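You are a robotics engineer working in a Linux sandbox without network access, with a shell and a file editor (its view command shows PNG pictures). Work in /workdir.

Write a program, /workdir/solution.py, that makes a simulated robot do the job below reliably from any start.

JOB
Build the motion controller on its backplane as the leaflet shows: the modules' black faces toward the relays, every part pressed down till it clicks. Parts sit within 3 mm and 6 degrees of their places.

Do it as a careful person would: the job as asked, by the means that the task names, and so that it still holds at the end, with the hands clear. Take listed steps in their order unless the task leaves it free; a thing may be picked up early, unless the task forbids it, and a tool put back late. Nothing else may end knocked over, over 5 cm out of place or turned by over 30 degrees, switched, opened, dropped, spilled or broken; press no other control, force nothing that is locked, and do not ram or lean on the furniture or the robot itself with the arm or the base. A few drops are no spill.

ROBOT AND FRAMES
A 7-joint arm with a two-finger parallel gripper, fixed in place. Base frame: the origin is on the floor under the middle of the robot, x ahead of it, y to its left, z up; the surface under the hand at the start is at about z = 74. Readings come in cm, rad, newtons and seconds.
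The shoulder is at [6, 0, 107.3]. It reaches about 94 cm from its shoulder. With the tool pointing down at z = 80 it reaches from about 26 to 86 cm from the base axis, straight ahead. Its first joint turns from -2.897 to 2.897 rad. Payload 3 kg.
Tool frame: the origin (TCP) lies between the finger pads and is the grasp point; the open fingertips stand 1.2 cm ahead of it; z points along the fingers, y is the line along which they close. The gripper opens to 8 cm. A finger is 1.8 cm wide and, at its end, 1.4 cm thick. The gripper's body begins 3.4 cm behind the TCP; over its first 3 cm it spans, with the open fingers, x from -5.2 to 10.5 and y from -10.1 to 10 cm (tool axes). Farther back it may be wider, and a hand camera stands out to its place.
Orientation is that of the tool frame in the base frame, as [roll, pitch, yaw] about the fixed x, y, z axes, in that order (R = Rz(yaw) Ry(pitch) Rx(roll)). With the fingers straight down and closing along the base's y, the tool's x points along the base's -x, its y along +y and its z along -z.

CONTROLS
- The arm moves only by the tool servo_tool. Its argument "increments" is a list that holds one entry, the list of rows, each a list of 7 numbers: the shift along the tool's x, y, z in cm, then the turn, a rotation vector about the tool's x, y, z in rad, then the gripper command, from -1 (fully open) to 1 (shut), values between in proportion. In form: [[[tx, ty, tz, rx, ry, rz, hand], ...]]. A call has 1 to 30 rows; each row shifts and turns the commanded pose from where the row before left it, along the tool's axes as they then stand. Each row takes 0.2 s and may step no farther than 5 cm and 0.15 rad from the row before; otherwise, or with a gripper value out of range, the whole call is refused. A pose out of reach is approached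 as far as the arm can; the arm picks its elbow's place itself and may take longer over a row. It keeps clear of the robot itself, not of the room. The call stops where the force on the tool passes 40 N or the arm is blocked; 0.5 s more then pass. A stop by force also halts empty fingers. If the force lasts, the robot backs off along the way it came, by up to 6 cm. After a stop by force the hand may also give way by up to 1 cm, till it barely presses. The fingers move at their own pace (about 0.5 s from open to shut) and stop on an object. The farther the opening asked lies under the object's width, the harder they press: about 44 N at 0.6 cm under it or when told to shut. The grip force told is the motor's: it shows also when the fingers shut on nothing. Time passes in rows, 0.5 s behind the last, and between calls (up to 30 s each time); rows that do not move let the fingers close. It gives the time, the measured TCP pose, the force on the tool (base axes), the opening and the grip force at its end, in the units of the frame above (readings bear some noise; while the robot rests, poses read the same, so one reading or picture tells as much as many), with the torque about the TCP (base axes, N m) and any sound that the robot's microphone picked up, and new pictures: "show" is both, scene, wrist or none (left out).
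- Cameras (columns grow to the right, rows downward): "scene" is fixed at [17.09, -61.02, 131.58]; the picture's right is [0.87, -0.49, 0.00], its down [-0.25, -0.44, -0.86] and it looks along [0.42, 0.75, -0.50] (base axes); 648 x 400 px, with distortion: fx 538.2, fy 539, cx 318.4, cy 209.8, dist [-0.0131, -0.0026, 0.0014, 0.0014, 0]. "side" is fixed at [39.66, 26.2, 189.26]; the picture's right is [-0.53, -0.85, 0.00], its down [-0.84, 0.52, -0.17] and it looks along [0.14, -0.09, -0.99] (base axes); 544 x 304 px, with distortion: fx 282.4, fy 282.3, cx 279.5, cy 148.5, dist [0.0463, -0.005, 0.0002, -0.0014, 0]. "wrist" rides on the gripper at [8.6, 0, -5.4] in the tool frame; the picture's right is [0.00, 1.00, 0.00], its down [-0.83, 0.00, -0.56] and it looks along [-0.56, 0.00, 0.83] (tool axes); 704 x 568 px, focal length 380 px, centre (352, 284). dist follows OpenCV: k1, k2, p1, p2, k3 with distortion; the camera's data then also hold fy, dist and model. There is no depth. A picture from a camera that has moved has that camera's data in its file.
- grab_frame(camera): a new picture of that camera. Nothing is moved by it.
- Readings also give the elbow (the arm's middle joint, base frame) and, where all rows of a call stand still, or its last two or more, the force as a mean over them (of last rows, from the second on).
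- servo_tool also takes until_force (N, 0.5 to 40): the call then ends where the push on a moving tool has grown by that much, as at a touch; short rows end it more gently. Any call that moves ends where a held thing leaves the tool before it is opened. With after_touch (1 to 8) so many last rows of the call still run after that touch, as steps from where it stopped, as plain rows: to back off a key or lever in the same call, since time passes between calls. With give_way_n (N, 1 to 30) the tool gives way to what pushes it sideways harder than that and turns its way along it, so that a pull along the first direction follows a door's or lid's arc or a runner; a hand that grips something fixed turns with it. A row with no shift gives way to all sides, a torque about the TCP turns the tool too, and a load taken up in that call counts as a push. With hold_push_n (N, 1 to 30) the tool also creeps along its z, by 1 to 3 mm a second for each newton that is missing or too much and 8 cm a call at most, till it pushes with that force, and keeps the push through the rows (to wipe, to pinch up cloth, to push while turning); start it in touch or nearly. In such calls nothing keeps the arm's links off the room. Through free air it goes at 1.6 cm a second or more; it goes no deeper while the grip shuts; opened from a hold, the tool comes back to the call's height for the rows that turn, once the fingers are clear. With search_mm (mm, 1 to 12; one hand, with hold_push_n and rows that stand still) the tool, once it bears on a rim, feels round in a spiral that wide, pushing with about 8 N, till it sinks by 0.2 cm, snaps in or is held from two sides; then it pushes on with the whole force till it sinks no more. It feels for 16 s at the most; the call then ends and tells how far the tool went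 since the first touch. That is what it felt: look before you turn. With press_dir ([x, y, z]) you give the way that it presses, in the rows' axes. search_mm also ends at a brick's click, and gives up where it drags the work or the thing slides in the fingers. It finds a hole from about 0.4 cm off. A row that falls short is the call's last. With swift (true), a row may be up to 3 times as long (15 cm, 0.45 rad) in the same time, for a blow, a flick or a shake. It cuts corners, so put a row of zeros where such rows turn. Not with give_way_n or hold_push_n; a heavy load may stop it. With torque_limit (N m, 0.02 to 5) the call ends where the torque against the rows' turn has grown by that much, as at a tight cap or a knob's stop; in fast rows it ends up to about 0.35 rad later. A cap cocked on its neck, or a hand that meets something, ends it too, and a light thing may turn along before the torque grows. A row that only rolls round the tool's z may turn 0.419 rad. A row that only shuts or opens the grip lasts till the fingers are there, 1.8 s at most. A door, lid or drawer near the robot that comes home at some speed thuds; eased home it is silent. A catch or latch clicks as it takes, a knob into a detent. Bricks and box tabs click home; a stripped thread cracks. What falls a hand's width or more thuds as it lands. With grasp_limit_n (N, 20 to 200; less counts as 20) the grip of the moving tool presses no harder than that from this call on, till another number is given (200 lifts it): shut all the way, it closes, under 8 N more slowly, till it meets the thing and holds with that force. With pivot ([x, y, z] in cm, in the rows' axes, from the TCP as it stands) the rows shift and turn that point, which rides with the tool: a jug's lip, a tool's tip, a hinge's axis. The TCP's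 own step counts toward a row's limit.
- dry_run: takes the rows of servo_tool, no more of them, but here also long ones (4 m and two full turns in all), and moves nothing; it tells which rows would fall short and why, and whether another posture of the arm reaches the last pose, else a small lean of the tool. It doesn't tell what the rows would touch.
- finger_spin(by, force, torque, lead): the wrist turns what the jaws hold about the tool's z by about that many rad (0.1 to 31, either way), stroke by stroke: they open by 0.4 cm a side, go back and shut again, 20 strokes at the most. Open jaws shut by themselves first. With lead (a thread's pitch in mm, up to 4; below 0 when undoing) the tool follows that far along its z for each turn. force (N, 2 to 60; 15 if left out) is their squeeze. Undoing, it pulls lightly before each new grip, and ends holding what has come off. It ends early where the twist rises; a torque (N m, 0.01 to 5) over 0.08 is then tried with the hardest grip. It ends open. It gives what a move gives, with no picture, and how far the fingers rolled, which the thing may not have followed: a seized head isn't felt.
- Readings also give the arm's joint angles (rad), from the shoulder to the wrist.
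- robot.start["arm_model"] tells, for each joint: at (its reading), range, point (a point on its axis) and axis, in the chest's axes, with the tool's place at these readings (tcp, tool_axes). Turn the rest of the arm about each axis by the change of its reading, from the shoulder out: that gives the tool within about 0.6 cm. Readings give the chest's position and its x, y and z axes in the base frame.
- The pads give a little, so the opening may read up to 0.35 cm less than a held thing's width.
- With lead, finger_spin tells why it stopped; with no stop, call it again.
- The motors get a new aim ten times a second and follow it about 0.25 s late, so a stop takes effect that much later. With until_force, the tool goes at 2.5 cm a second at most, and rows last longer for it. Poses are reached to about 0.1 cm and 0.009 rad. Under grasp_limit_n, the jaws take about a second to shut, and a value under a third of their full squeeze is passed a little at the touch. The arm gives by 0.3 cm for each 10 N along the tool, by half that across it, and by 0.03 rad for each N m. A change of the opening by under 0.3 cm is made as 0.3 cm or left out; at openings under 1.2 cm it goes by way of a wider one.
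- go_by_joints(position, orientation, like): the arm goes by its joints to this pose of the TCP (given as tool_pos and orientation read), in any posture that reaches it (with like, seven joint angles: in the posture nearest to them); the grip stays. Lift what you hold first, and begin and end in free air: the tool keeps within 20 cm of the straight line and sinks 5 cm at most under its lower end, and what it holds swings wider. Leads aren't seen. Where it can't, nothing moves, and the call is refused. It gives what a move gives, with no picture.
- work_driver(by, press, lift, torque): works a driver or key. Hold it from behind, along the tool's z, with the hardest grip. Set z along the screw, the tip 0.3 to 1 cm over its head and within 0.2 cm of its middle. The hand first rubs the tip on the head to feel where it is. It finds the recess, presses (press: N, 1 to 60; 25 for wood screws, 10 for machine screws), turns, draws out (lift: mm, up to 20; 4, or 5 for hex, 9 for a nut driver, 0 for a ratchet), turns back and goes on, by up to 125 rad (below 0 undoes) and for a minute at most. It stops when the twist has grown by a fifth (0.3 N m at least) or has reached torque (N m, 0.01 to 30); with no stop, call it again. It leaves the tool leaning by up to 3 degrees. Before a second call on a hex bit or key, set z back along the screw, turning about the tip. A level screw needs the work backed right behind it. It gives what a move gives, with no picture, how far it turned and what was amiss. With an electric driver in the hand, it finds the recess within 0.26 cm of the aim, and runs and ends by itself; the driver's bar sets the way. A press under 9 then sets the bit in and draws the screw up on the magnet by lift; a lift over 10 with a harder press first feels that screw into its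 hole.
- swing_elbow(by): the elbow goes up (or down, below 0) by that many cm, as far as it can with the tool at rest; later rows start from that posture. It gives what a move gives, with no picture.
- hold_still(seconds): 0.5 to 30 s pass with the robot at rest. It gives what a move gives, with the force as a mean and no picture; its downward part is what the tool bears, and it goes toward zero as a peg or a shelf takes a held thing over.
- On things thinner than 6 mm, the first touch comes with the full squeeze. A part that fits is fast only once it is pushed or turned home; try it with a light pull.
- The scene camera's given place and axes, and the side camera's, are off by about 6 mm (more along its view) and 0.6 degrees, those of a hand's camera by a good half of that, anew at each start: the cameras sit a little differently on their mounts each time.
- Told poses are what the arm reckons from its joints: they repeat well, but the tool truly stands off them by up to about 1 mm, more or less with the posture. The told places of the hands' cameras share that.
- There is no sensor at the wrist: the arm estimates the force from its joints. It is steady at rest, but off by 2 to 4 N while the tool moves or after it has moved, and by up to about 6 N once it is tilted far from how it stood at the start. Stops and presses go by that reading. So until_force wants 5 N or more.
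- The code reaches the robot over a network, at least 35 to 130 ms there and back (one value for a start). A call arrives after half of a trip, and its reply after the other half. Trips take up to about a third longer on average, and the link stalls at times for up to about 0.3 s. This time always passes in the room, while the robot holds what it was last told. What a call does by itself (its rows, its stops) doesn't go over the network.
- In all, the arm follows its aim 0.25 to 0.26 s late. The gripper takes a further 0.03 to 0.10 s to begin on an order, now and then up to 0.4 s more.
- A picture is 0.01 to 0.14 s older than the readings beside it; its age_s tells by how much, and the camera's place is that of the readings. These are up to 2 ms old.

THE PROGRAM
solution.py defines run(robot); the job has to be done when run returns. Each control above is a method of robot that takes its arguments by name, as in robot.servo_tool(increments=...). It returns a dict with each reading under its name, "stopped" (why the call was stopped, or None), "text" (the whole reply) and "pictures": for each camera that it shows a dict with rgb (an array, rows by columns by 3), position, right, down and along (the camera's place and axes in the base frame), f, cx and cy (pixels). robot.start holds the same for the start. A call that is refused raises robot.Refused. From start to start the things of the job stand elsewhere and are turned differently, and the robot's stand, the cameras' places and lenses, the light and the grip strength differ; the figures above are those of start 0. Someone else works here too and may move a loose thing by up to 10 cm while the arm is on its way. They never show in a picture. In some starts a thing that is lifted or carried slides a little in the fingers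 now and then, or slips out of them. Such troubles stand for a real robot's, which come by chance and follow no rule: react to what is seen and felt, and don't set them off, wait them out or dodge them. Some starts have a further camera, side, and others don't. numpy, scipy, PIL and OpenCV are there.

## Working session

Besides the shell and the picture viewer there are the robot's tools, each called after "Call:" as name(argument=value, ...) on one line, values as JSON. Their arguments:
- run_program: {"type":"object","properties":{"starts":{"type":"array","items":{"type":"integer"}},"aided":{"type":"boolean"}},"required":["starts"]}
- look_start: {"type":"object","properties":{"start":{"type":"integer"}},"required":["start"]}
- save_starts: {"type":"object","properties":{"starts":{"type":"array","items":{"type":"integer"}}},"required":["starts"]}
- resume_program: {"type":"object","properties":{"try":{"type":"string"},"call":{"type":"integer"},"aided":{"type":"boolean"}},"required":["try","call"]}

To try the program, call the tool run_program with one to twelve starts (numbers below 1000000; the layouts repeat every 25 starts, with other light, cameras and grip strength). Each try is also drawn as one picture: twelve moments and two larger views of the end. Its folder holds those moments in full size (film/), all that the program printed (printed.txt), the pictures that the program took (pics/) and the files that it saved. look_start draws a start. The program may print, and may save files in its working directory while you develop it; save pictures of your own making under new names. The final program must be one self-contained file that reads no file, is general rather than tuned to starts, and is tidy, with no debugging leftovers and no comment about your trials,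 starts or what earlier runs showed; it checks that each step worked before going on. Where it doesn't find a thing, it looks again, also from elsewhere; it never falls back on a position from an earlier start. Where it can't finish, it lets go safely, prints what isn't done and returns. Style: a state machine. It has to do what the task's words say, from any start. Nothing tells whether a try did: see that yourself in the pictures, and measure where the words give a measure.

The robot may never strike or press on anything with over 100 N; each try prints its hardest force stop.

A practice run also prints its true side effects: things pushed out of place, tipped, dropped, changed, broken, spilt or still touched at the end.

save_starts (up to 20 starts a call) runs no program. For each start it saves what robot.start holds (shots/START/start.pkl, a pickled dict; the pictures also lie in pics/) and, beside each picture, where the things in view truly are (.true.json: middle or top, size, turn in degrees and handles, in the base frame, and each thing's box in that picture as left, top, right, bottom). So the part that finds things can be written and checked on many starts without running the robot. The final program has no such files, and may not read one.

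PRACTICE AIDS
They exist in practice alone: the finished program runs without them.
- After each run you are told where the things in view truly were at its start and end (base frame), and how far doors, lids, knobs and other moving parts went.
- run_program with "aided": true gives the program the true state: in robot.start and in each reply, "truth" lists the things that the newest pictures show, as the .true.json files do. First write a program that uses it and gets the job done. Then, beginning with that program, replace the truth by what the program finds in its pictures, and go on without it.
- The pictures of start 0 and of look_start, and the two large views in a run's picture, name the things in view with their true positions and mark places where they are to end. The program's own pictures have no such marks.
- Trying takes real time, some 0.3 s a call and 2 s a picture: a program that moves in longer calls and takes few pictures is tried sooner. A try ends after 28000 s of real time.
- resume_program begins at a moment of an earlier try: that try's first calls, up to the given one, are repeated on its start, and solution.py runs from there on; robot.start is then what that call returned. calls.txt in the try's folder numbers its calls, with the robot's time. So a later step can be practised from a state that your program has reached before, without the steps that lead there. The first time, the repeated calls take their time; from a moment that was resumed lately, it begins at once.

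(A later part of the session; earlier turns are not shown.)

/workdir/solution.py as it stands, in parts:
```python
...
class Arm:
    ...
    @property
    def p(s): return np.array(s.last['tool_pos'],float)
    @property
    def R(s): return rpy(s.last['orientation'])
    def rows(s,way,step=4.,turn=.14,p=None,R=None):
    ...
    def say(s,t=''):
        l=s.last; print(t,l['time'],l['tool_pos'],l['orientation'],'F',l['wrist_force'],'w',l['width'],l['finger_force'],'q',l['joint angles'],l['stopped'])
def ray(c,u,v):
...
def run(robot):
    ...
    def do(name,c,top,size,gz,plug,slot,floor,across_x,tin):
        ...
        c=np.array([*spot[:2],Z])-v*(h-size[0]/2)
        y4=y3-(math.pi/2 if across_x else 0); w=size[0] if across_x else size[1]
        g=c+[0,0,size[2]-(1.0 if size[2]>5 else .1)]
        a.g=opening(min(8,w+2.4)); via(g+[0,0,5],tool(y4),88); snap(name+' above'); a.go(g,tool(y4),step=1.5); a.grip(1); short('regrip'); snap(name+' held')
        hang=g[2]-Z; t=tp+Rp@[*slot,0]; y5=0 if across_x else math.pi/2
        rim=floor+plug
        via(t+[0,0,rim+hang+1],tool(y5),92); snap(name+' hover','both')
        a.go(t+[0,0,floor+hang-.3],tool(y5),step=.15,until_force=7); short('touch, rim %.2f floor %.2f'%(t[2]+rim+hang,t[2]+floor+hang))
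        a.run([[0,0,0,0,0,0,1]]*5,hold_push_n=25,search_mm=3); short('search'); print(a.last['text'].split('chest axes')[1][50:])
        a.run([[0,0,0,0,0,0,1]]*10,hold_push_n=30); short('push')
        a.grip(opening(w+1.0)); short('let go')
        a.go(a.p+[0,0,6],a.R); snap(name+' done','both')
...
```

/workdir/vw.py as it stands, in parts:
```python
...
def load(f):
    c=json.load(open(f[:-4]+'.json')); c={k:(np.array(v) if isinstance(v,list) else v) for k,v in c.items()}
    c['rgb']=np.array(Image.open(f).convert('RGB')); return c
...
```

View /workdir/view/a.png

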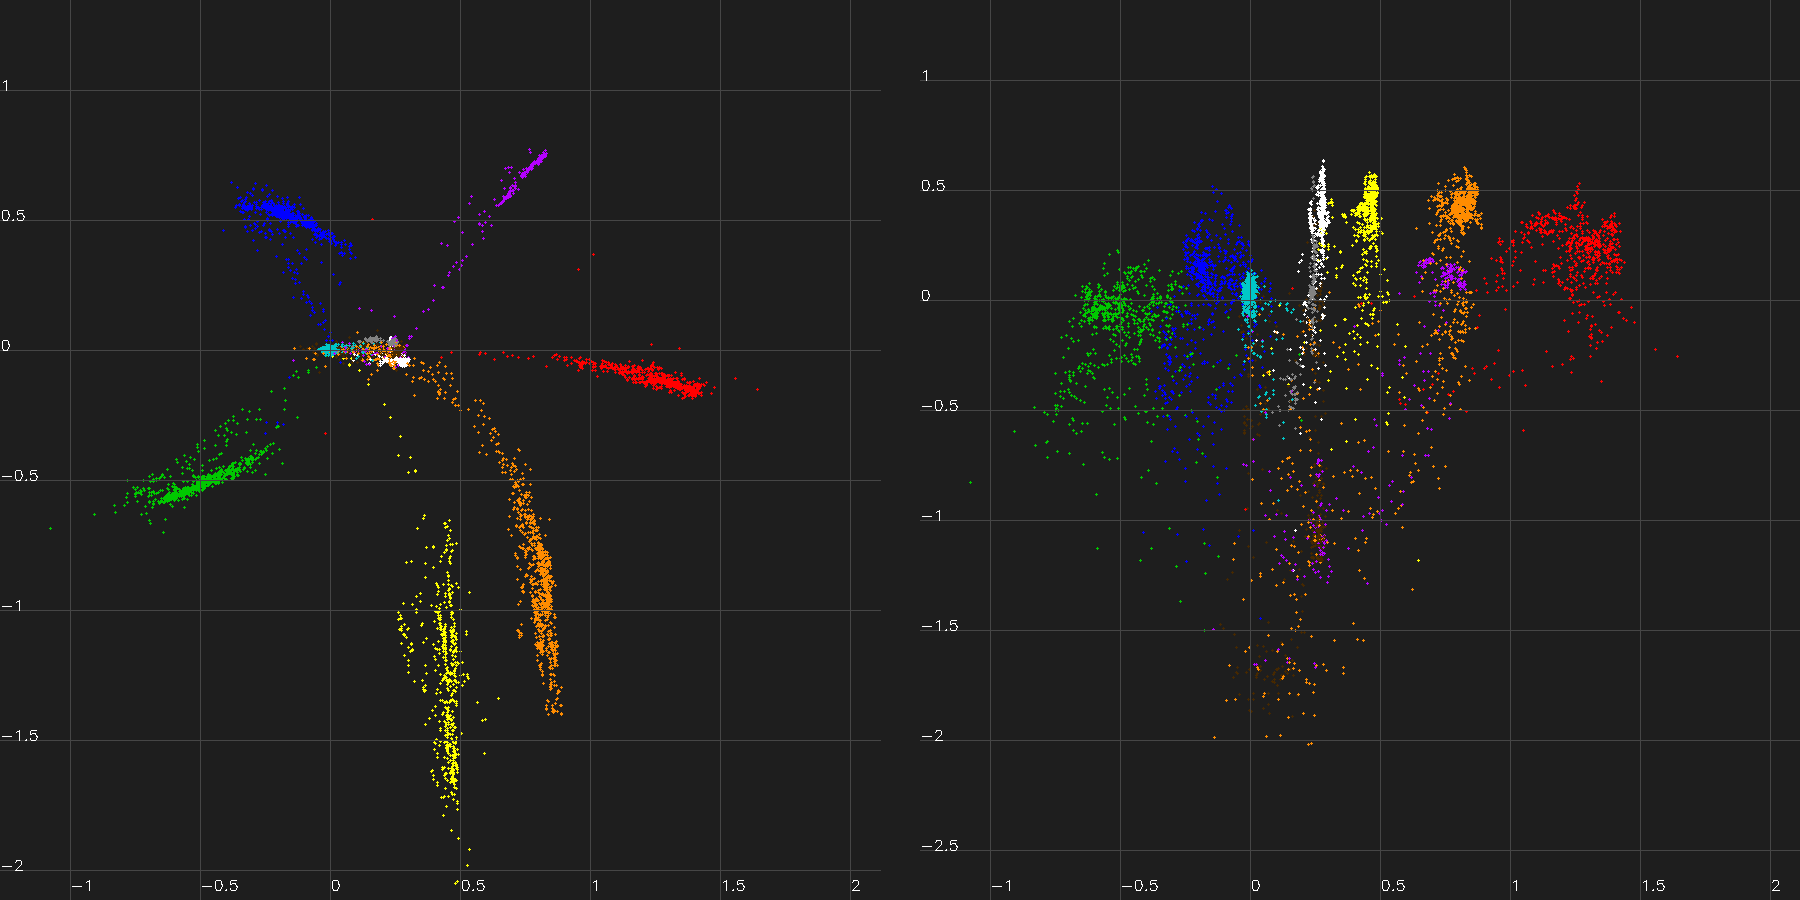

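```bash
cd /workdir; mkdir -p src
cat > src/a_model.py <<'E'
"""Builds the motion controller on its backplane, in the order of the leaflet.

The parts lie on their sides.  Each one is found with the hand camera, moved to a free
spot if it cannot be taken where it lies, picked up with a leaning hand and stood upright,
taken again from above, and pressed into its seat till it clicks.  A state machine chooses
every step from what was last seen and felt.

Lengths are in cm, angles in rad; a pose is a 4 x 4 matrix.
"""
import itertools
import math

import cv2
import numpy as np
from scipy.spatial.transform import Rotation

# ---------------------------------------------------------------------------- geometry

X, Y, Z = np.eye(3)
DEG = math.pi / 180
CORNERS = np.array(list(itertools.product((-1.0, 1.0), repeat=3)))


def pose(rot=None, at=(0, 0, 0)):
    out = np.eye(4)
    if rot is not None:
        out[:3, :3] = rot
    out[:3, 3] = at
    return out


def spin(vector):
    return cv2.Rodrigues(np.asarray(vector, float))[0]


def spin_of(rot):
    return Rotation.from_matrix(rot).as_rotvec()


def turned(axis, angle):
    return pose(spin(axis * angle))


def shifted(vector):
    return pose(at=vector)


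def inverse(frame):
    return np.linalg.inv(frame)


def moved(frame, points):
    return np.asarray(points, float) @ frame[:3, :3].T + frame[:3, 3]


def wrap(angle, middle=0.0):
    return (angle - middle + math.pi) % (2 * math.pi) - math.pi + middle


def apart(a, b):
    """Distance and angle between two poses."""
    return (float(np.linalg.norm(a[:3, 3] - b[:3, 3])),
            float(np.linalg.norm(spin_of(a[:3, :3].T @ b[:3, :3]))))


def downward(yaw, tilt=0.0):
    """A tool that points down; a positive tilt raises its camera side."""
    return spin(Z * yaw) @ np.diag([-1.0, 1.0, -1.0]) @ spin(Y * tilt)


class Boxes:
    """A set of oriented boxes."""

    def __init__(self, middle=(), half=(), rot=None):
        self.middle = np.array(middle, float).reshape(-1, 3)
        self.half = np.array(half, float).reshape(-1, 3)
        self.rot = np.tile(np.eye(3), (len(self.half), 1, 1)) if rot is None else np.array(rot)

    @staticmethod
    def spanning(*spans):
        """Boxes along the axes, each given as (x0, x1, y0, y1, z0, z1)."""
        spans = np.array(spans, float).reshape(-1, 3, 2)
        return Boxes(spans.mean(2), np.abs(spans[..., 1] - spans[..., 0]) / 2)

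    def __add__(self, other):
        return Boxes(np.vstack([self.middle, other.middle]), np.vstack([self.half, other.half]),
                     np.vstack([self.rot, other.rot]))

    def __len__(self):
        return len(self.half)

    def at(self, frame):
        return Boxes(moved(frame, self.middle), self.half, frame[:3, :3] @ self.rot)

    def grown(self, by):
        return Boxes(self.middle, self.half + by, self.rot)

    def corners(self):
        return self.middle[:, None] + (CORNERS * self.half[:, None]) @ self.rot.transpose(0, 2, 1)

    def local(self, points):
        """Points in the frame of each box: [box, point, 3]."""
        return (points[None] - self.middle[:, None]) @ self.rot

    def distances(self, points):
        """Distance of each point from each box: [box, point]."""
        outside = np.maximum(np.abs(self.local(points)) - self.half[:, None], 0)
        return np.sqrt((outside * outside).sum(2))

    def hide(self, points, eye):
        """Which points lie behind a box, as seen from the eye."""
        if not len(self):
            return np.zeros(len(points), bool)
        start = self.local(points)
        way = self.local(eye[None]) - start + 1e-9
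        a, b = (-self.half[:, None] - start) / way, (self.half[:, None] - start) / way
        enter, leave = np.minimum(a, b).max(2), np.maximum(a, b).min(2)
        return ((leave > np.maximum(enter, 0)) & (enter < 1)).any(0)


def block(x, y, z0, z1, at=(0.0, 0.0)):
    """The span of a box, x wide and y deep, that stands on z0."""
    return (at[0] - x / 2, at[0] + x / 2, at[1] - y / 2, at[1] + y / 2, z0, z1)


class Edges:
    """Points along straight edges, with the direction of the edge at each."""

    def __init__(self, lines, spacing):
        points, ways = [], []
        for a, b in np.array(lines, float):
            length = np.linalg.norm(b - a)
            count = int(np.clip(length / spacing, 2, 24))
            end = min(0.15 / length, 0.3)
            points.append(a + np.linspace(end, 1 - end, count)[:, None] * (b - a))
            ways.append(np.tile((b - a) / length, (count, 1)))
        self.points, self.ways = np.vstack(points), np.vstack(ways)


def outline(x, y, z, at=(0.0, 0.0)):
    ring = [(at[0] + i * x / 2, at[1] + j * y / 2, z) for i, j in ((-1, -1), (1, -1), (1, 1), (-1, 1))]
    return list(zip(ring, ring[1:] + ring[:1]))


def box_lines(boxes):
    return [(c[i], c[i ^ bit]) for c in boxes.corners() for i in range(8) for bit in (1, 2, 4)
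            if not i & bit]


def patch(xs, ys, zs):
    return np.array(list(itertools.product(*map(np.atleast_1d, (xs, ys, zs)))), float)


# ---------------------------------------------------------------------------- the kit

TABLE, BLACK, GREY, WHITE, BLUE, RED, YELLOW, GREEN, ORANGE, PURPLE, UNSEEN = range(11)


class Shape:
    """A kind of part, standing upright on its origin as it does on the backplane.

    pieces: (span, colour), stacked along z; the last one is the body, which is gripped.
    marks:  (dark points, plain points beside them, face normal) that tell its sides apart.
    plug:   how deep it enters its seat.
    across: the axis along which the fingers close when they put it in.
    """

    def __init__(self, name, pieces, plug, across, marks=(), keyed=False):
        self.name, self.plug, self.across, self.marks, self.keyed = name, plug, across, marks, keyed
        self.boxes = Boxes.spanning(*[span for span, _ in pieces])
        self.colours = [colour for _, colour in pieces]
        self.colour = self.colours[-1]
        self.corners = self.boxes.corners()
        self.size = np.ptp(self.corners.reshape(-1, 3), axis=0)
        self.middle = Z * self.size[2] / 2
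        self.body_middle, self.body_size = self.boxes.middle[-1], 2 * self.boxes.half[-1]
        self.hull = Boxes(self.middle, self.size / 2)
        self.edges = Edges(box_lines(self.boxes), max(self.size) / 14)

    def resting(self, up, yaw, xy, floor):
        """The pose in which its axis `up` points up and its middle is over xy."""
        rot = spin(Z * yaw) @ (spin(np.cross(up, Z) * math.pi / 2) if abs(up[2]) < 0.5
                               else np.diag([1.0, up[2], up[2]]))
        height = floor + np.abs(up) @ self.size / 2
        return pose(rot, np.array([xy[0], xy[1], height]) - rot @ self.middle)


def module(name, width, colour):
    vents, across = np.array([3.4, 3.8, 4.2, 4.6]), np.linspace(-1.2, 1.2, 7)
    along = np.linspace(-0.7, 0.7, 5)
    marks = [(patch(s * width / 2, across, vents), patch(s * width / 2, across, vents - 0.2), s * X)
             for s in (-1, 1)]
    marks.append((patch(along, -2.7, [2.5, 5.2]), patch(along, -2.7, [1.6, 1.9]), -Y))
    marks.append((patch(along, -2.18, 6.7), patch(along, 2.18, 6.7), Z))
    return Shape(name + " module", [(block(width, 5.4, 0, 6.7), colour)], 1.3, 1, marks, keyed=True)


def terminal_block(name, colour):
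    holes = np.arange(-1.25, 1.3, 0.5)
    marks = [(patch(s * 0.7, holes, [1.82, 1.96]), patch(s * 0.7, holes, [1.3, 1.45]), s * X)
             for s in (-1, 1)]
    return Shape(name + " terminal block", [(block(1.0, 2.8, 0, 0.9), colour),
                                            (block(1.4, 3.4, 0.9, 2.7), colour)], 0.9, 1, marks)


MEMORY = Shape("memory block", [(block(1.1, 1.6, 0, 1.0), GREY),
                                (block(1.5, 2.0, 1.0, 2.8), BLACK)], 1.0, 1)
RELAY = Shape("relay", [(block(1.7, 0.12, 0, 0.7, (0, -0.74)), UNSEEN),
                        (block(1.7, 0.12, 0, 0.7, (0, 0.74)), UNSEEN),
                        (block(2.2, 2.8, 0.7, 1.1), BLACK),
                        (block(2.12, 2.72, 1.1, 4.1), ORANGE)], 0.7, 0)
FUSE = Shape("fuse carrier", [(block(1.0, 2.2, 0, 1.2), BLACK),
                              (block(1.4, 2.6, 1.2, 3.1), PURPLE)], 1.2, 0)

# The backplane's frame: origin on the table under its middle, x along the row of bays,
# y from the relays toward the modules.  A module's black face is its -y face.
BAYS = [("supply", "blue", BLUE, 3.8, -9.8), ("processor", None, GREY, 4.4, -4.7),
        ("input", "white", WHITE, 2.4, -0.3), ("output", "red", RED, 2.4, 3.1),
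        ("safety", "yellow", YELLOW, 2.4, 6.5), ("axis", "green", GREEN, 3.0, 10.2)]
RELAY_X, FUSE_X = (-10.0, -5.4, -0.8), (5.2, 9.8)
BAY_Y, SOCKET_Y = 3.2, -4.8
PLATE_TOP, RAIL_TOP, BAY_FLOOR, BAY_RIM, RELAY_RIM, FUSE_RIM = 0.3, 0.7, 0.8, 2.1, 1.6, 2.0
MODULE_TOP = BAY_FLOOR + 6.7


def leaflet_steps():
    """The seats in the leaflet's order, each as (shape, pose on the backplane)."""
    rims = [(module(name, width, colour), x, BAY_Y, BAY_RIM) for name, _, colour, width, x in BAYS]
    rims += [(terminal_block(word, colour) if word else MEMORY, x, BAY_Y, MODULE_TOP)
             for _, word, colour, _, x in BAYS]
    rims += [(RELAY, x, SOCKET_Y, RELAY_RIM) for x in RELAY_X]
    rims += [(FUSE, x, SOCKET_Y, FUSE_RIM) for x in FUSE_X]
    return [(shape, shifted([x, y, rim - shape.plug])) for shape, x, y, rim in rims]


PLATE_BOXES = Boxes.spanning(block(28.9, 16.5, 0, PLATE_TOP + 0.2),
                             block(26.2, 7.2, 0, BAY_RIM, (0, BAY_Y)),
                             block(26.2, 4.2, 0, FUSE_RIM, (0, SOCKET_Y)))
PLATE_RELIEF = Boxes.spanning(
    block(26.1, 7.1, 0, RAIL_TOP - 0.1, (0, BAY_Y)), block(26.1, 4.1, 0, RAIL_TOP - 0.1, (0, SOCKET_Y)),
    *[block(0.5, 6.4, 0, BAY_RIM, (x + s * (width / 2 + 0.27), BAY_Y))
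      for *_, width, x in BAYS for s in (-1, 1)],
    *[block(25.3, 0.5, 0, BAY_RIM, (-0.3, BAY_Y + s * 2.97)) for s in (-1, 1)],
    *[block(2.9, 2.9, 0, RELAY_RIM - 0.1, (x, SOCKET_Y)) for x in RELAY_X],
    *[block(1.95, 2.95, 0, FUSE_RIM - 0.1, (x, SOCKET_Y)) for x in FUSE_X])
PLATE_EDGES = Edges(
    outline(28.9, 16.5, PLATE_TOP - 0.04)
    + outline(26.2, 4.2, RAIL_TOP - 0.02, (0, SOCKET_Y))
    + [line for *_, width, x in BAYS for line in outline(width - 1.16, 3.44, BAY_FLOOR - 0.01, (x, 3.21))]
    + [line for *_, width, x in BAYS for line in outline(width + 0.18, 0.98, PLATE_TOP, (x, -1.19))]
    + [line for x in FUSE_X for line in outline(2.04, 3.04, FUSE_RIM, (x, SOCKET_Y + 0.01))], 0.45)
TABLE_SPAN = (-70.0, 70.0, -42.0, 52.0)
LEAFLET_WIDTH, LEAFLET_HEIGHT, LEAFLET_LEAN = 42.3, 30.2, 30 * DEG
LEAFLET_SHEET = Boxes.spanning(block(LEAFLET_WIDTH, 0.3, 0, LEAFLET_HEIGHT, (0, 0.15))).at(
    turned(X, -LEAFLET_LEAN))
LEAFLET_BOXES = LEAFLET_SHEET + Boxes.spanning(block(LEAFLET_WIDTH, 18.0, 0, 0.4, (0, 9.0)),
                                               block(LEAFLET_WIDTH, 10.0, 0, 13.0, (0, 13.0)))
E
cat > src/b_arm.py <<'E'


# ---------------------------------------------------------------------------- the hand

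FINGER_TIP, FULLY_OPEN = 1.2, 8.0
HAND_BODY = Boxes.spanning(
    (-2.2, 2.2, -10.1, 10.1, -5.0, -3.4), (-2.7, 2.7, -10.2, 10.2, -8.0, -4.8),
    (-3.2, 3.2, -10.2, 10.2, -11.0, -8.0), (-4.4, 4.4, -9.0, 10.3, -15.0, -10.8),
    (-5.25, -2.7, -1.6, 1.6, -8.2, -4.45), (2.8, 9.0, -0.6, 0.6, -10.0, -7.0)
) + Boxes([(9.3, 0, -6.6)], [(1.25, 1.4, 1.15)], [spin(Y * -0.597)])


def finger_boxes(opening):
    y = opening / 2
    return Boxes.spanning(*[span for s in (-1, 1) for span in (
        (-0.9, 0.9, s * y, s * (y + 1.4), -0.8, FINGER_TIP),
        (-1.0, 1.0, s * (y + 0.7), s * (y + 2.0), -1.7, -0.8),
        (-1.05, 1.05, s * (y + 1.0), s * (y + 2.6), -3.4, -1.7))])


def hand_boxes(opening):
    return HAND_BODY + finger_boxes(opening)


def gaps(boxes, frames, obstacles, enough=4.0):
    """For each frame, the least gap between the boxes carried there and the obstacles."""
    out = np.full(len(frames), enough)
    if not len(obstacles) or not len(frames):
        return out
    middle = (frames[:, :3, :3] @ boxes.middle.T).transpose(0, 2, 1) + frames[:, None, :3, 3]
    reach = np.tile(np.linalg.norm(boxes.half, axis=1), len(frames))
    other, index = np.nonzero(obstacles.distances(middle.reshape(-1, 3)) < reach + enough)
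    frame, own = np.divmod(index, len(boxes))
    back = obstacles.rot[other].transpose(0, 2, 1)
    rot = back @ frames[frame, :3, :3] @ boxes.rot[own]
    way = (back @ (middle[frame, own] - obstacles.middle[other])[..., None])[..., 0]
    a, b, size = obstacles.half[other], boxes.half[own], np.abs(rot)
    gap = np.maximum((np.abs(way) - a - (size @ b[..., None])[..., 0]).max(1),
                     (np.abs((way[:, None] @ rot)[:, 0]) - b - (a[:, None] @ size)[:, 0]).max(1))
    for i, j in itertools.product(range(3), repeat=2):
        k, l, m, n = (i + 1) % 3, (i + 2) % 3, (j + 1) % 3, (j + 2) % 3
        span = (np.abs(way[:, l] * rot[:, k, j] - way[:, k] * rot[:, l, j])
                - a[:, k] * size[:, l, j] - a[:, l] * size[:, k, j]
                - b[:, m] * size[:, i, n] - b[:, n] * size[:, i, m])
        length = np.hypot(rot[:, k, j], rot[:, l, j])
        gap = np.maximum(gap, np.where(length > 0.05, span / np.maximum(length, 0.05), -np.inf))
    np.minimum.at(out, frame, gap)
    return out


def lowest(boxes, frames):
    """For each frame, the height of the lowest corner of the boxes carried there."""
    return (frames[..., 2, :3] @ boxes.corners().reshape(-1, 3).T).min(-1) + frames[..., 2, 3]


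# ---------------------------------------------------------------------------- the arm

def tool_pose(reading):
    return pose(Rotation.from_euler("xyz", reading["orientation"]).as_matrix(), reading["tool_pos"])


class Kinematics:
    """Predicts the arm's posture, with the elbow up, for poses of the tool."""

    STRETCHED = 0.47
    LINK_RADII = np.array([5.5, 6.0, 5.0, 5.2, 5.0, 6.0, 6.0, 6.5])

    def __init__(self, start):
        model = start["arm_model"]
        chest = pose(np.array(start["chest axes"]).T, start["chest position"])
        self.at = np.array(model["at"])
        self.low, self.high = np.array(model["range"]).T
        self.points = moved(chest, model["point"])
        axes = np.array(model["axis"]) @ chest[:3, :3].T
        self.axes = axes / np.linalg.norm(axes, axis=1)[:, None]
        self.tool = tool_pose(start)
        self.shoulder = self.points[0]
        self.roll_middle = (self.low[6] + self.high[6]) / 2

    def forward(self, joints):
        """Tool poses, and a point on each joint's axis with that axis."""
        frame = np.tile(np.eye(4), (len(joints), 1, 1))
        points, axes = [], []
        for point, axis, angle in zip(self.points, self.axes, (joints - self.at).T):
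            points.append(frame[:, :3, :3] @ point + frame[:, :3, 3])
            axes.append(frame[:, :3, :3] @ axis)
            cross = np.cross(np.eye(3), axis)
            step = np.tile(np.eye(4), (len(joints), 1, 1))
            step[:, :3, :3] += (np.sin(angle)[:, None, None] * cross
                                + (1 - np.cos(angle))[:, None, None] * (cross @ cross))
            step[:, :3, 3] = point - step[:, :3, :3] @ point
            frame = frame @ step
        return frame @ self.tool, np.stack(points, 1), np.stack(axes, 1)

    def solve(self, frames):
        """Joint angles for each frame, and how far they stay from their limits (< 0: no way)."""
        way = frames[:, :3, 3] - 21 * frames[:, :3, 2] - self.shoulder
        bearing = np.arctan2(way[:, 1], way[:, 0])
        joints = np.tile([0.0, 0.6, 0.0, 1.9, 0.0, 0.7, 0.0], (len(frames), 1))
        joints[:, 0] = bearing
        joints[:, 6] = bearing - np.arctan2(frames[:, 0, 0] * -frames[:, 2, 2] * 0 - frames[:, 1, 0]
                                            - frames[:, 0, 1], frames[:, 1, 1] - frames[:, 0, 0])
        free = [0, 1, 3, 4, 5, 6]
        for _ in range(24):
            tool, points, axes = self.forward(joints)
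            error = np.hstack([frames[:, :3, 3] - tool[:, :3, 3],
                               20 * spin_of(frames[:, :3, :3] @ tool[:, :3, :3].transpose(0, 2, 1))])
            slope = np.concatenate([np.cross(axes, tool[:, None, :3, 3] - points), 20 * axes], 2)[:, free]
            step = np.linalg.solve(slope @ slope.transpose(0, 2, 1) + 0.3 * np.eye(6),
                                   slope @ error[..., None])[..., 0]
            joints[:, free] += step / np.maximum(np.abs(step).max(1, keepdims=True) / 0.4, 1)
            joints[:, 3] = np.maximum(joints[:, 3], self.STRETCHED + 0.04)
            if np.abs(step).max() < 1e-3:
                break
        joints[:, 6] = wrap(joints[:, 6], self.roll_middle)
        room = np.minimum(joints - self.low, self.high - joints).min(1)
        room = np.minimum(room, joints[:, 3] - self.STRETCHED + 0.15)
        return joints, np.where(np.linalg.norm(error, axis=1) < 0.1, room, -1.0)

    def link_gaps(self, joints, obstacles, floor):
        """The least gap between the wrist and forearm, taken as balls, and their surroundings."""
        tool, points, axes = self.forward(joints)
        elbow, wrist, side = points[:, 3], points[:, 4], axes[:, 5]
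        balls = [wrist, wrist + 7.5 * side]
        balls += [tool[:, :3, 3] - back * tool[:, :3, 2] for back in (16, 21, 25)]
        balls += [wrist + share * (elbow - wrist) + out * side
                  for share, out in ((0.2, 7), (0.4, 4), (0.6, 0))]
        balls = np.stack(balls, 1)
        near = obstacles.distances(balls.reshape(-1, 3)).min(0).reshape(balls.shape[:2])
        return (np.minimum(near, balls[..., 2] - floor) - self.LINK_RADII).min(1)

    def to_polar(self, frame, roll):
        """A tool pose as (radius, bearing, height, lean x, lean y, twist) about the first joint.

        Of the twists that differ by whole turns, it gives the one that goes with that roll of
        the last joint, so that a straight line in these numbers keeps off the joint's stops.
        """
        way = frame[:3, 3] - self.shoulder
        bearing = math.atan2(way[1], way[0])
        rot = spin(Z * -bearing) @ frame[:3, :3]
        axis = np.cross(-Z, rot[:, 2])
        lean = axis / max(np.linalg.norm(axis), 1e-9) * math.acos(np.clip(-rot[2, 2], -1, 1))
        flat = spin(-lean) @ rot
        twist = wrap(math.atan2(-flat[0, 1], flat[1, 1]), -roll)
        return np.array([math.hypot(way[0], way[1]), bearing, frame[2, 3], lean[0], lean[1], twist])

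    def from_polar(self, polar):
        radius, bearing, height, lean_x, lean_y, twist = polar
        around = spin(Z * bearing)
        return pose(around @ spin([lean_x, lean_y, 0]) @ downward(twist),
                    [*(self.shoulder + radius * around[:, 0])[:2], height])


def between(a, b, step, turn):
    """Poses on the straight way from a to b, without a."""
    distance, angle = apart(a, b)
    count = max(1, math.ceil(max(distance / step, angle / turn)))
    rotation = spin_of(a[:3, :3].T @ b[:3, :3])
    return [pose(a[:3, :3] @ spin(rotation * s), a[:3, 3] + s * (b[:3, 3] - a[:3, 3]))
            for s in np.arange(1, count + 1) / count]


class Arm:
    """Sends poses to the robot and keeps its last reading."""

    MOST_ROWS = 30

    def __init__(self, robot):
        self.robot, self.reading = robot, robot.start
        self.grip = -1.0
        self.clicks = 0

    @property
    def pose(self):
        return tool_pose(self.reading)

    @property
    def joints(self):
        return np.array(self.reading["joint angles"])

    @property
    def width(self):
        return self.reading["width"]

    def note(self, reading):
        self.reading = reading
        heard = str(reading.get("heard", ""))
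        self.clicks += "snap" in heard or "click" in heard
        return not reading["stopped"]

    def send(self, rows, **options):
        """Runs the rows; False if the robot stopped them."""
        for first in range(0, len(rows), self.MOST_ROWS):
            chunk = [[float(v) for v in row] + [self.grip] for row in rows[first:first + self.MOST_ROWS]]
            if not self.note(self.robot.servo_tool(increments=[chunk], show="none", **options)):
                return False
        return True

    def follow(self, way, step=4.0, **options):
        """Moves through the poses; False if the robot stopped on the way."""
        dense = [self.pose]
        for goal in way:
            dense += between(dense[-1], goal, step, 0.145)
        steps = [inverse(a) @ b for a, b in zip(dense, dense[1:])]
        return self.send([[*s[:3, 3], *spin_of(s[:3, :3])] for s in steps], **options)

    def creep(self, goal, force, step=0.5):
        """Moves slowly to the goal; False if something pushed back before."""
        return self.follow([goal], step, until_force=force)

    def settle_at(self, goal):
        """Takes out what is left of the error after a move."""
        for _ in range(2):
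            distance, angle = apart(self.pose, goal)
            if distance < 0.04 and angle < 0.008:
                break
            self.follow([goal], 0.5)

    def want_opening(self, opening):
        self.grip = float(np.clip(1 - 2 * opening / FULLY_OPEN, -1, 1))

    def open_to(self, opening):
        self.want_opening(opening)
        self.send([np.zeros(6)])

    def shut(self):
        self.open_to(0.0)

    def press(self, force, rows, **options):
        return self.send([np.zeros(6)] * rows, hold_push_n=force, **options)
E
sed -i 's/np.arctan2(frames\[:, 0, 0\] \* -frames\[:, 2, 2\] \* 0 - frames\[:, 1, 0\]/np.arctan2(-frames[:, 1, 0]/' src/b_arm.py
python3 - <<'E'
import re
s=open('/workdir/src/b_arm.py').read()
s=s.replace("""np.arctan2(-frames[:, 1, 0]
                                            - frames[:, 0, 1], frames[:, 1, 1] - frames[:, 0, 0])""","""np.arctan2(-frames[:, 1, 0] - frames[:, 0, 1],
                                            frames[:, 1, 1] - frames[:, 0, 0])""")
open('/workdir/src/b_arm.py','w').write(s)
E
cat > build.py <<'E'
import sys,glob
src=''.join(open(f).read() for f in sorted(glob.glob('/workdir/src/[a-e]_*.py')))
open('/workdir/core.py','w').write(src)
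if len(sys.argv)>1 and sys.argv[1]=='core': sys.exit()
for name in sys.argv[1:]: src+='\n\n'+open(f'/workdir/src/{name}.py').read()
open('/workdir/solution.py','w').write(src)
E
python3 build.py core; python3 - <<'E'
from core import *
import pickle,time
st=pickle.load(open('shots/0/start.pkl','rb')); K=Kinematics(st)
L=pickle.load(open('runs/005_start0/views.pkl','rb'))
q=np.array([l['q'] for l in L]); T=np.array([tool_pose({'tool_pos':l['p'],'orientation':l['o']}) for l in L])
F=K.forward(q)[0]; e=np.array([apart(a,b) for a,b in zip(F,T)]); print(e.mean(0),e.max(0))
t=time.time(); j,room=K.solve(T); print(time.time()-t)
np.set_printoptions(precision=2,suppress=True,linewidth=150)
for a,b,r in list(zip(q,j,room))[:14]: print(a,b,round(r,2))
for tilt in (0,10,20,30,40,50):
    rs=np.arange(70,92,.25); T=np.array([pose(downward(math.pi,tilt*DEG),[6+r,0,75.6]) for r in rs]); j,room=K.solve(T); print(tilt,rs[room>0].max(),j[room>0][-1], K.link_gaps(j[room>0][-1:],LEAFLET_BOXES,74))
rs=np.arange(15,40,1.); T=np.array([pose(downward(0),[6+r,0,75.6]) for r in rs]); j,room=K.solve(T); print(room)
p=K.to_polar(T[-1]@turned(Y,.5)@turned(Z,.7),0); print(p,apart(K.from_polar(p),T[-1]@turned(Y,.5)@turned(Z,.7)))
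for t in (0,35,50,55,60,-30,-35,-38,-40): print(t,lowest(hand_boxes(4),pose(downward(0,t*DEG))).round(2),end='; ')
E
```

```text
[0.07117482 0.00163512] [0.16351701 0.00357463]
0.014069080352783203
[0.24 0.33 0.04 1.98 0.05 1.02 0.25] [0.28 0.33 0.   1.98 0.06 1.02 0.24] 1.06
[ 0.14  0.46 -0.02  1.8   0.39  1.2   0.72] [0.13 0.46 0.   1.81 0.38 1.2  0.73] 1.23
[ 0.36  0.23 -0.1   2.18  0.34  0.71  1.57] [0.26 0.23 0.   2.18 0.31 0.7  1.6 ] 0.48
[ 0.14  0.45 -0.02  1.82  0.39  1.19  0.72] [0.12 0.45 0.   1.82 0.38 1.19 0.72] 1.22
[ 0.2   0.33  0.13  1.99 -0.16  1.01 -0.38] [ 0.32  0.32  0.    1.99 -0.11  1.01 -0.41] 1.05
[ 0.31  0.41  0.18  1.9  -0.52  1.13 -0.79] [ 0.48  0.4   0.    1.9  -0.44  1.1  -0.83] 1.13
[ 0.06  0.23  0.27  2.19 -0.41  0.68 -1.67] [ 0.33  0.22  0.    2.2  -0.32  0.66 -1.73] 0.84
[ 0.05  0.09  0.22  2.48 -0.92  0.24 -1.87] [ 0.27  0.09  0.    2.49 -0.88  0.22 -1.89] 0.55
[ 0.12  0.28  0.22  2.08 -0.33  0.89 -1.01] [ 0.34  0.28  0.    2.08 -0.25  0.87 -1.06] 0.96
[0.19 0.62 0.06 1.51 0.08 1.45 0.22] [0.24 0.62 0.   1.51 0.11 1.45 0.2 ] 1.11
[0.28 0.87 0.1  1.39 0.12 1.44 0.32] [0.36 0.87 0.   1.38 0.2  1.45 0.28] 0.86
[ 0.41  0.43  0.05  2.15 -0.04  0.57  0.48] [ 0.45  0.43  0.    2.14 -0.    0.57  0.45] 0.89
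[0.26 1.37 0.18 0.47 0.01 1.87 0.35] [0.31 1.35 0.   0.51 0.18 1.85 0.32] -1.0
[0.26 1.37 0.18 0.47 0.01 1.87 0.35] [0.31 1.35 0.   0.51 0.18 1.85 0.32] -1.0
0 79.75 [ 0.    1.4   0.    0.59  0.    1.15 -3.14] [12.6]
10 83.0 [ 0.    1.46  0.    0.52  0.    0.98 -3.14] [12.36]
20 85.5 [ 0.    1.47  0.    0.59  0.    0.74 -3.14] [11.64]
30 87.5 [ 0.    1.53  0.    0.54 -0.    0.55 -3.14] [9.1]
40 88.5 [ 0.    1.55  0.    0.6  -0.    0.3  -3.14] [5.77]
50 88.75 [ 0.    1.61  0.    0.58 -0.    0.08 -3.14] [2.13]
[-0.27 -0.25 -0.23 -0.21 -0.19 -0.17 -0.15 -0.12 -0.1  -0.08 -0.05 -0.02  0.    0.03  0.05  0.08  0.11  0.14  0.16  0.19  0.22  0.25  0.28  0.31
  0.34]
[39.02  0.   75.6   0.    0.5  -0.7 ] (0.0, 3.4857637620751464e-17)
0 -1.2; 35 -1.5; 50 -1.46; 55 -1.75; 60 -2.32; -30 -1.49; -35 -1.5; -38 -2.07; -40 -2.44; 
```

```bash
cd /workdir; ls -la . src; cat build.py
```

```text
.:
total 128
drwxr-xr-x  8 agent agent  4096 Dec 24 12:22 .
drwxr-xr-x 22 root  root   4096 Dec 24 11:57 ..
-rw-r--r--  1 agent agent 10962 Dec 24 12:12 ba.pkl
-rw-r--r--  1 agent agent  4361 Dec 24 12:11 ba.py
-rw-r--r--  1 agent agent   314 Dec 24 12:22 build.py
-rw-r--r--  1 agent agent  2726 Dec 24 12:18 col.py
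-rw-r--r--  1 agent agent 21356 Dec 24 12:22 core.py
-rw-r--r--  1 agent agent  1054 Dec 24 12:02 exp1.py
-rw-r--r--  1 agent agent   735 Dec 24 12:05 exp2.py
-rw-r--r--  1 agent agent  1346 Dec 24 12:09 exp3.py
-rw-r--r--  1 agent agent  3661 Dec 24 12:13 exp4.py
-rw-r--r--  1 agent agent  1257 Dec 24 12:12 he.py
-rw-r--r--  1 agent agent  1993 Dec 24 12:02 lib0.py
-rw-r--r--  1 agent agent  3022 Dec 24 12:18 meas.py
drwxr-xr-x  2 agent agent  4096 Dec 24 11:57 pics
drwxr-xr-x  6 agent agent  4096 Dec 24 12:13 runs
drwxr-xr-x 27 agent agent  4096 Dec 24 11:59 shots
-rw-r--r--  1 agent agent  5654 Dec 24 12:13 solution.py
drwxr-xr-x  2 agent agent  4096 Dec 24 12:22 src
drwxr-xr-x  3 agent agent  4096 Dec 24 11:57 start0
drwxr-xr-x  2 agent agent  4096 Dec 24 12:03 view
-rw-r--r--  1 agent agent  1073 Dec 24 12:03 vw.py

src:
total 32
drwxr-xr-x 2 agent agent  4096 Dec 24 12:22 .
drwxr-xr-x 8 agent agent  4096 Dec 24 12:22 ..
-rw-r--r-- 1 agent agent 10888 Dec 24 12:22 a_model.py
-rw-r--r-- 1 agent agent 10468 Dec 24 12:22 b_arm.py
import sys,glob
src=''.join(open(f).read() for f in sorted(glob.glob('/workdir/src/[a-e]_*.py')))
open('/workdir/core.py','w').write(src)
if len(sys.argv)>1 and sys.argv[1]=='core': sys.exit()
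for name in sys.argv[1:]: src+='\n\n'+open(f'/workdir/src/{name}.py').read()
open('/workdir/solution.py','w').write(src)
```

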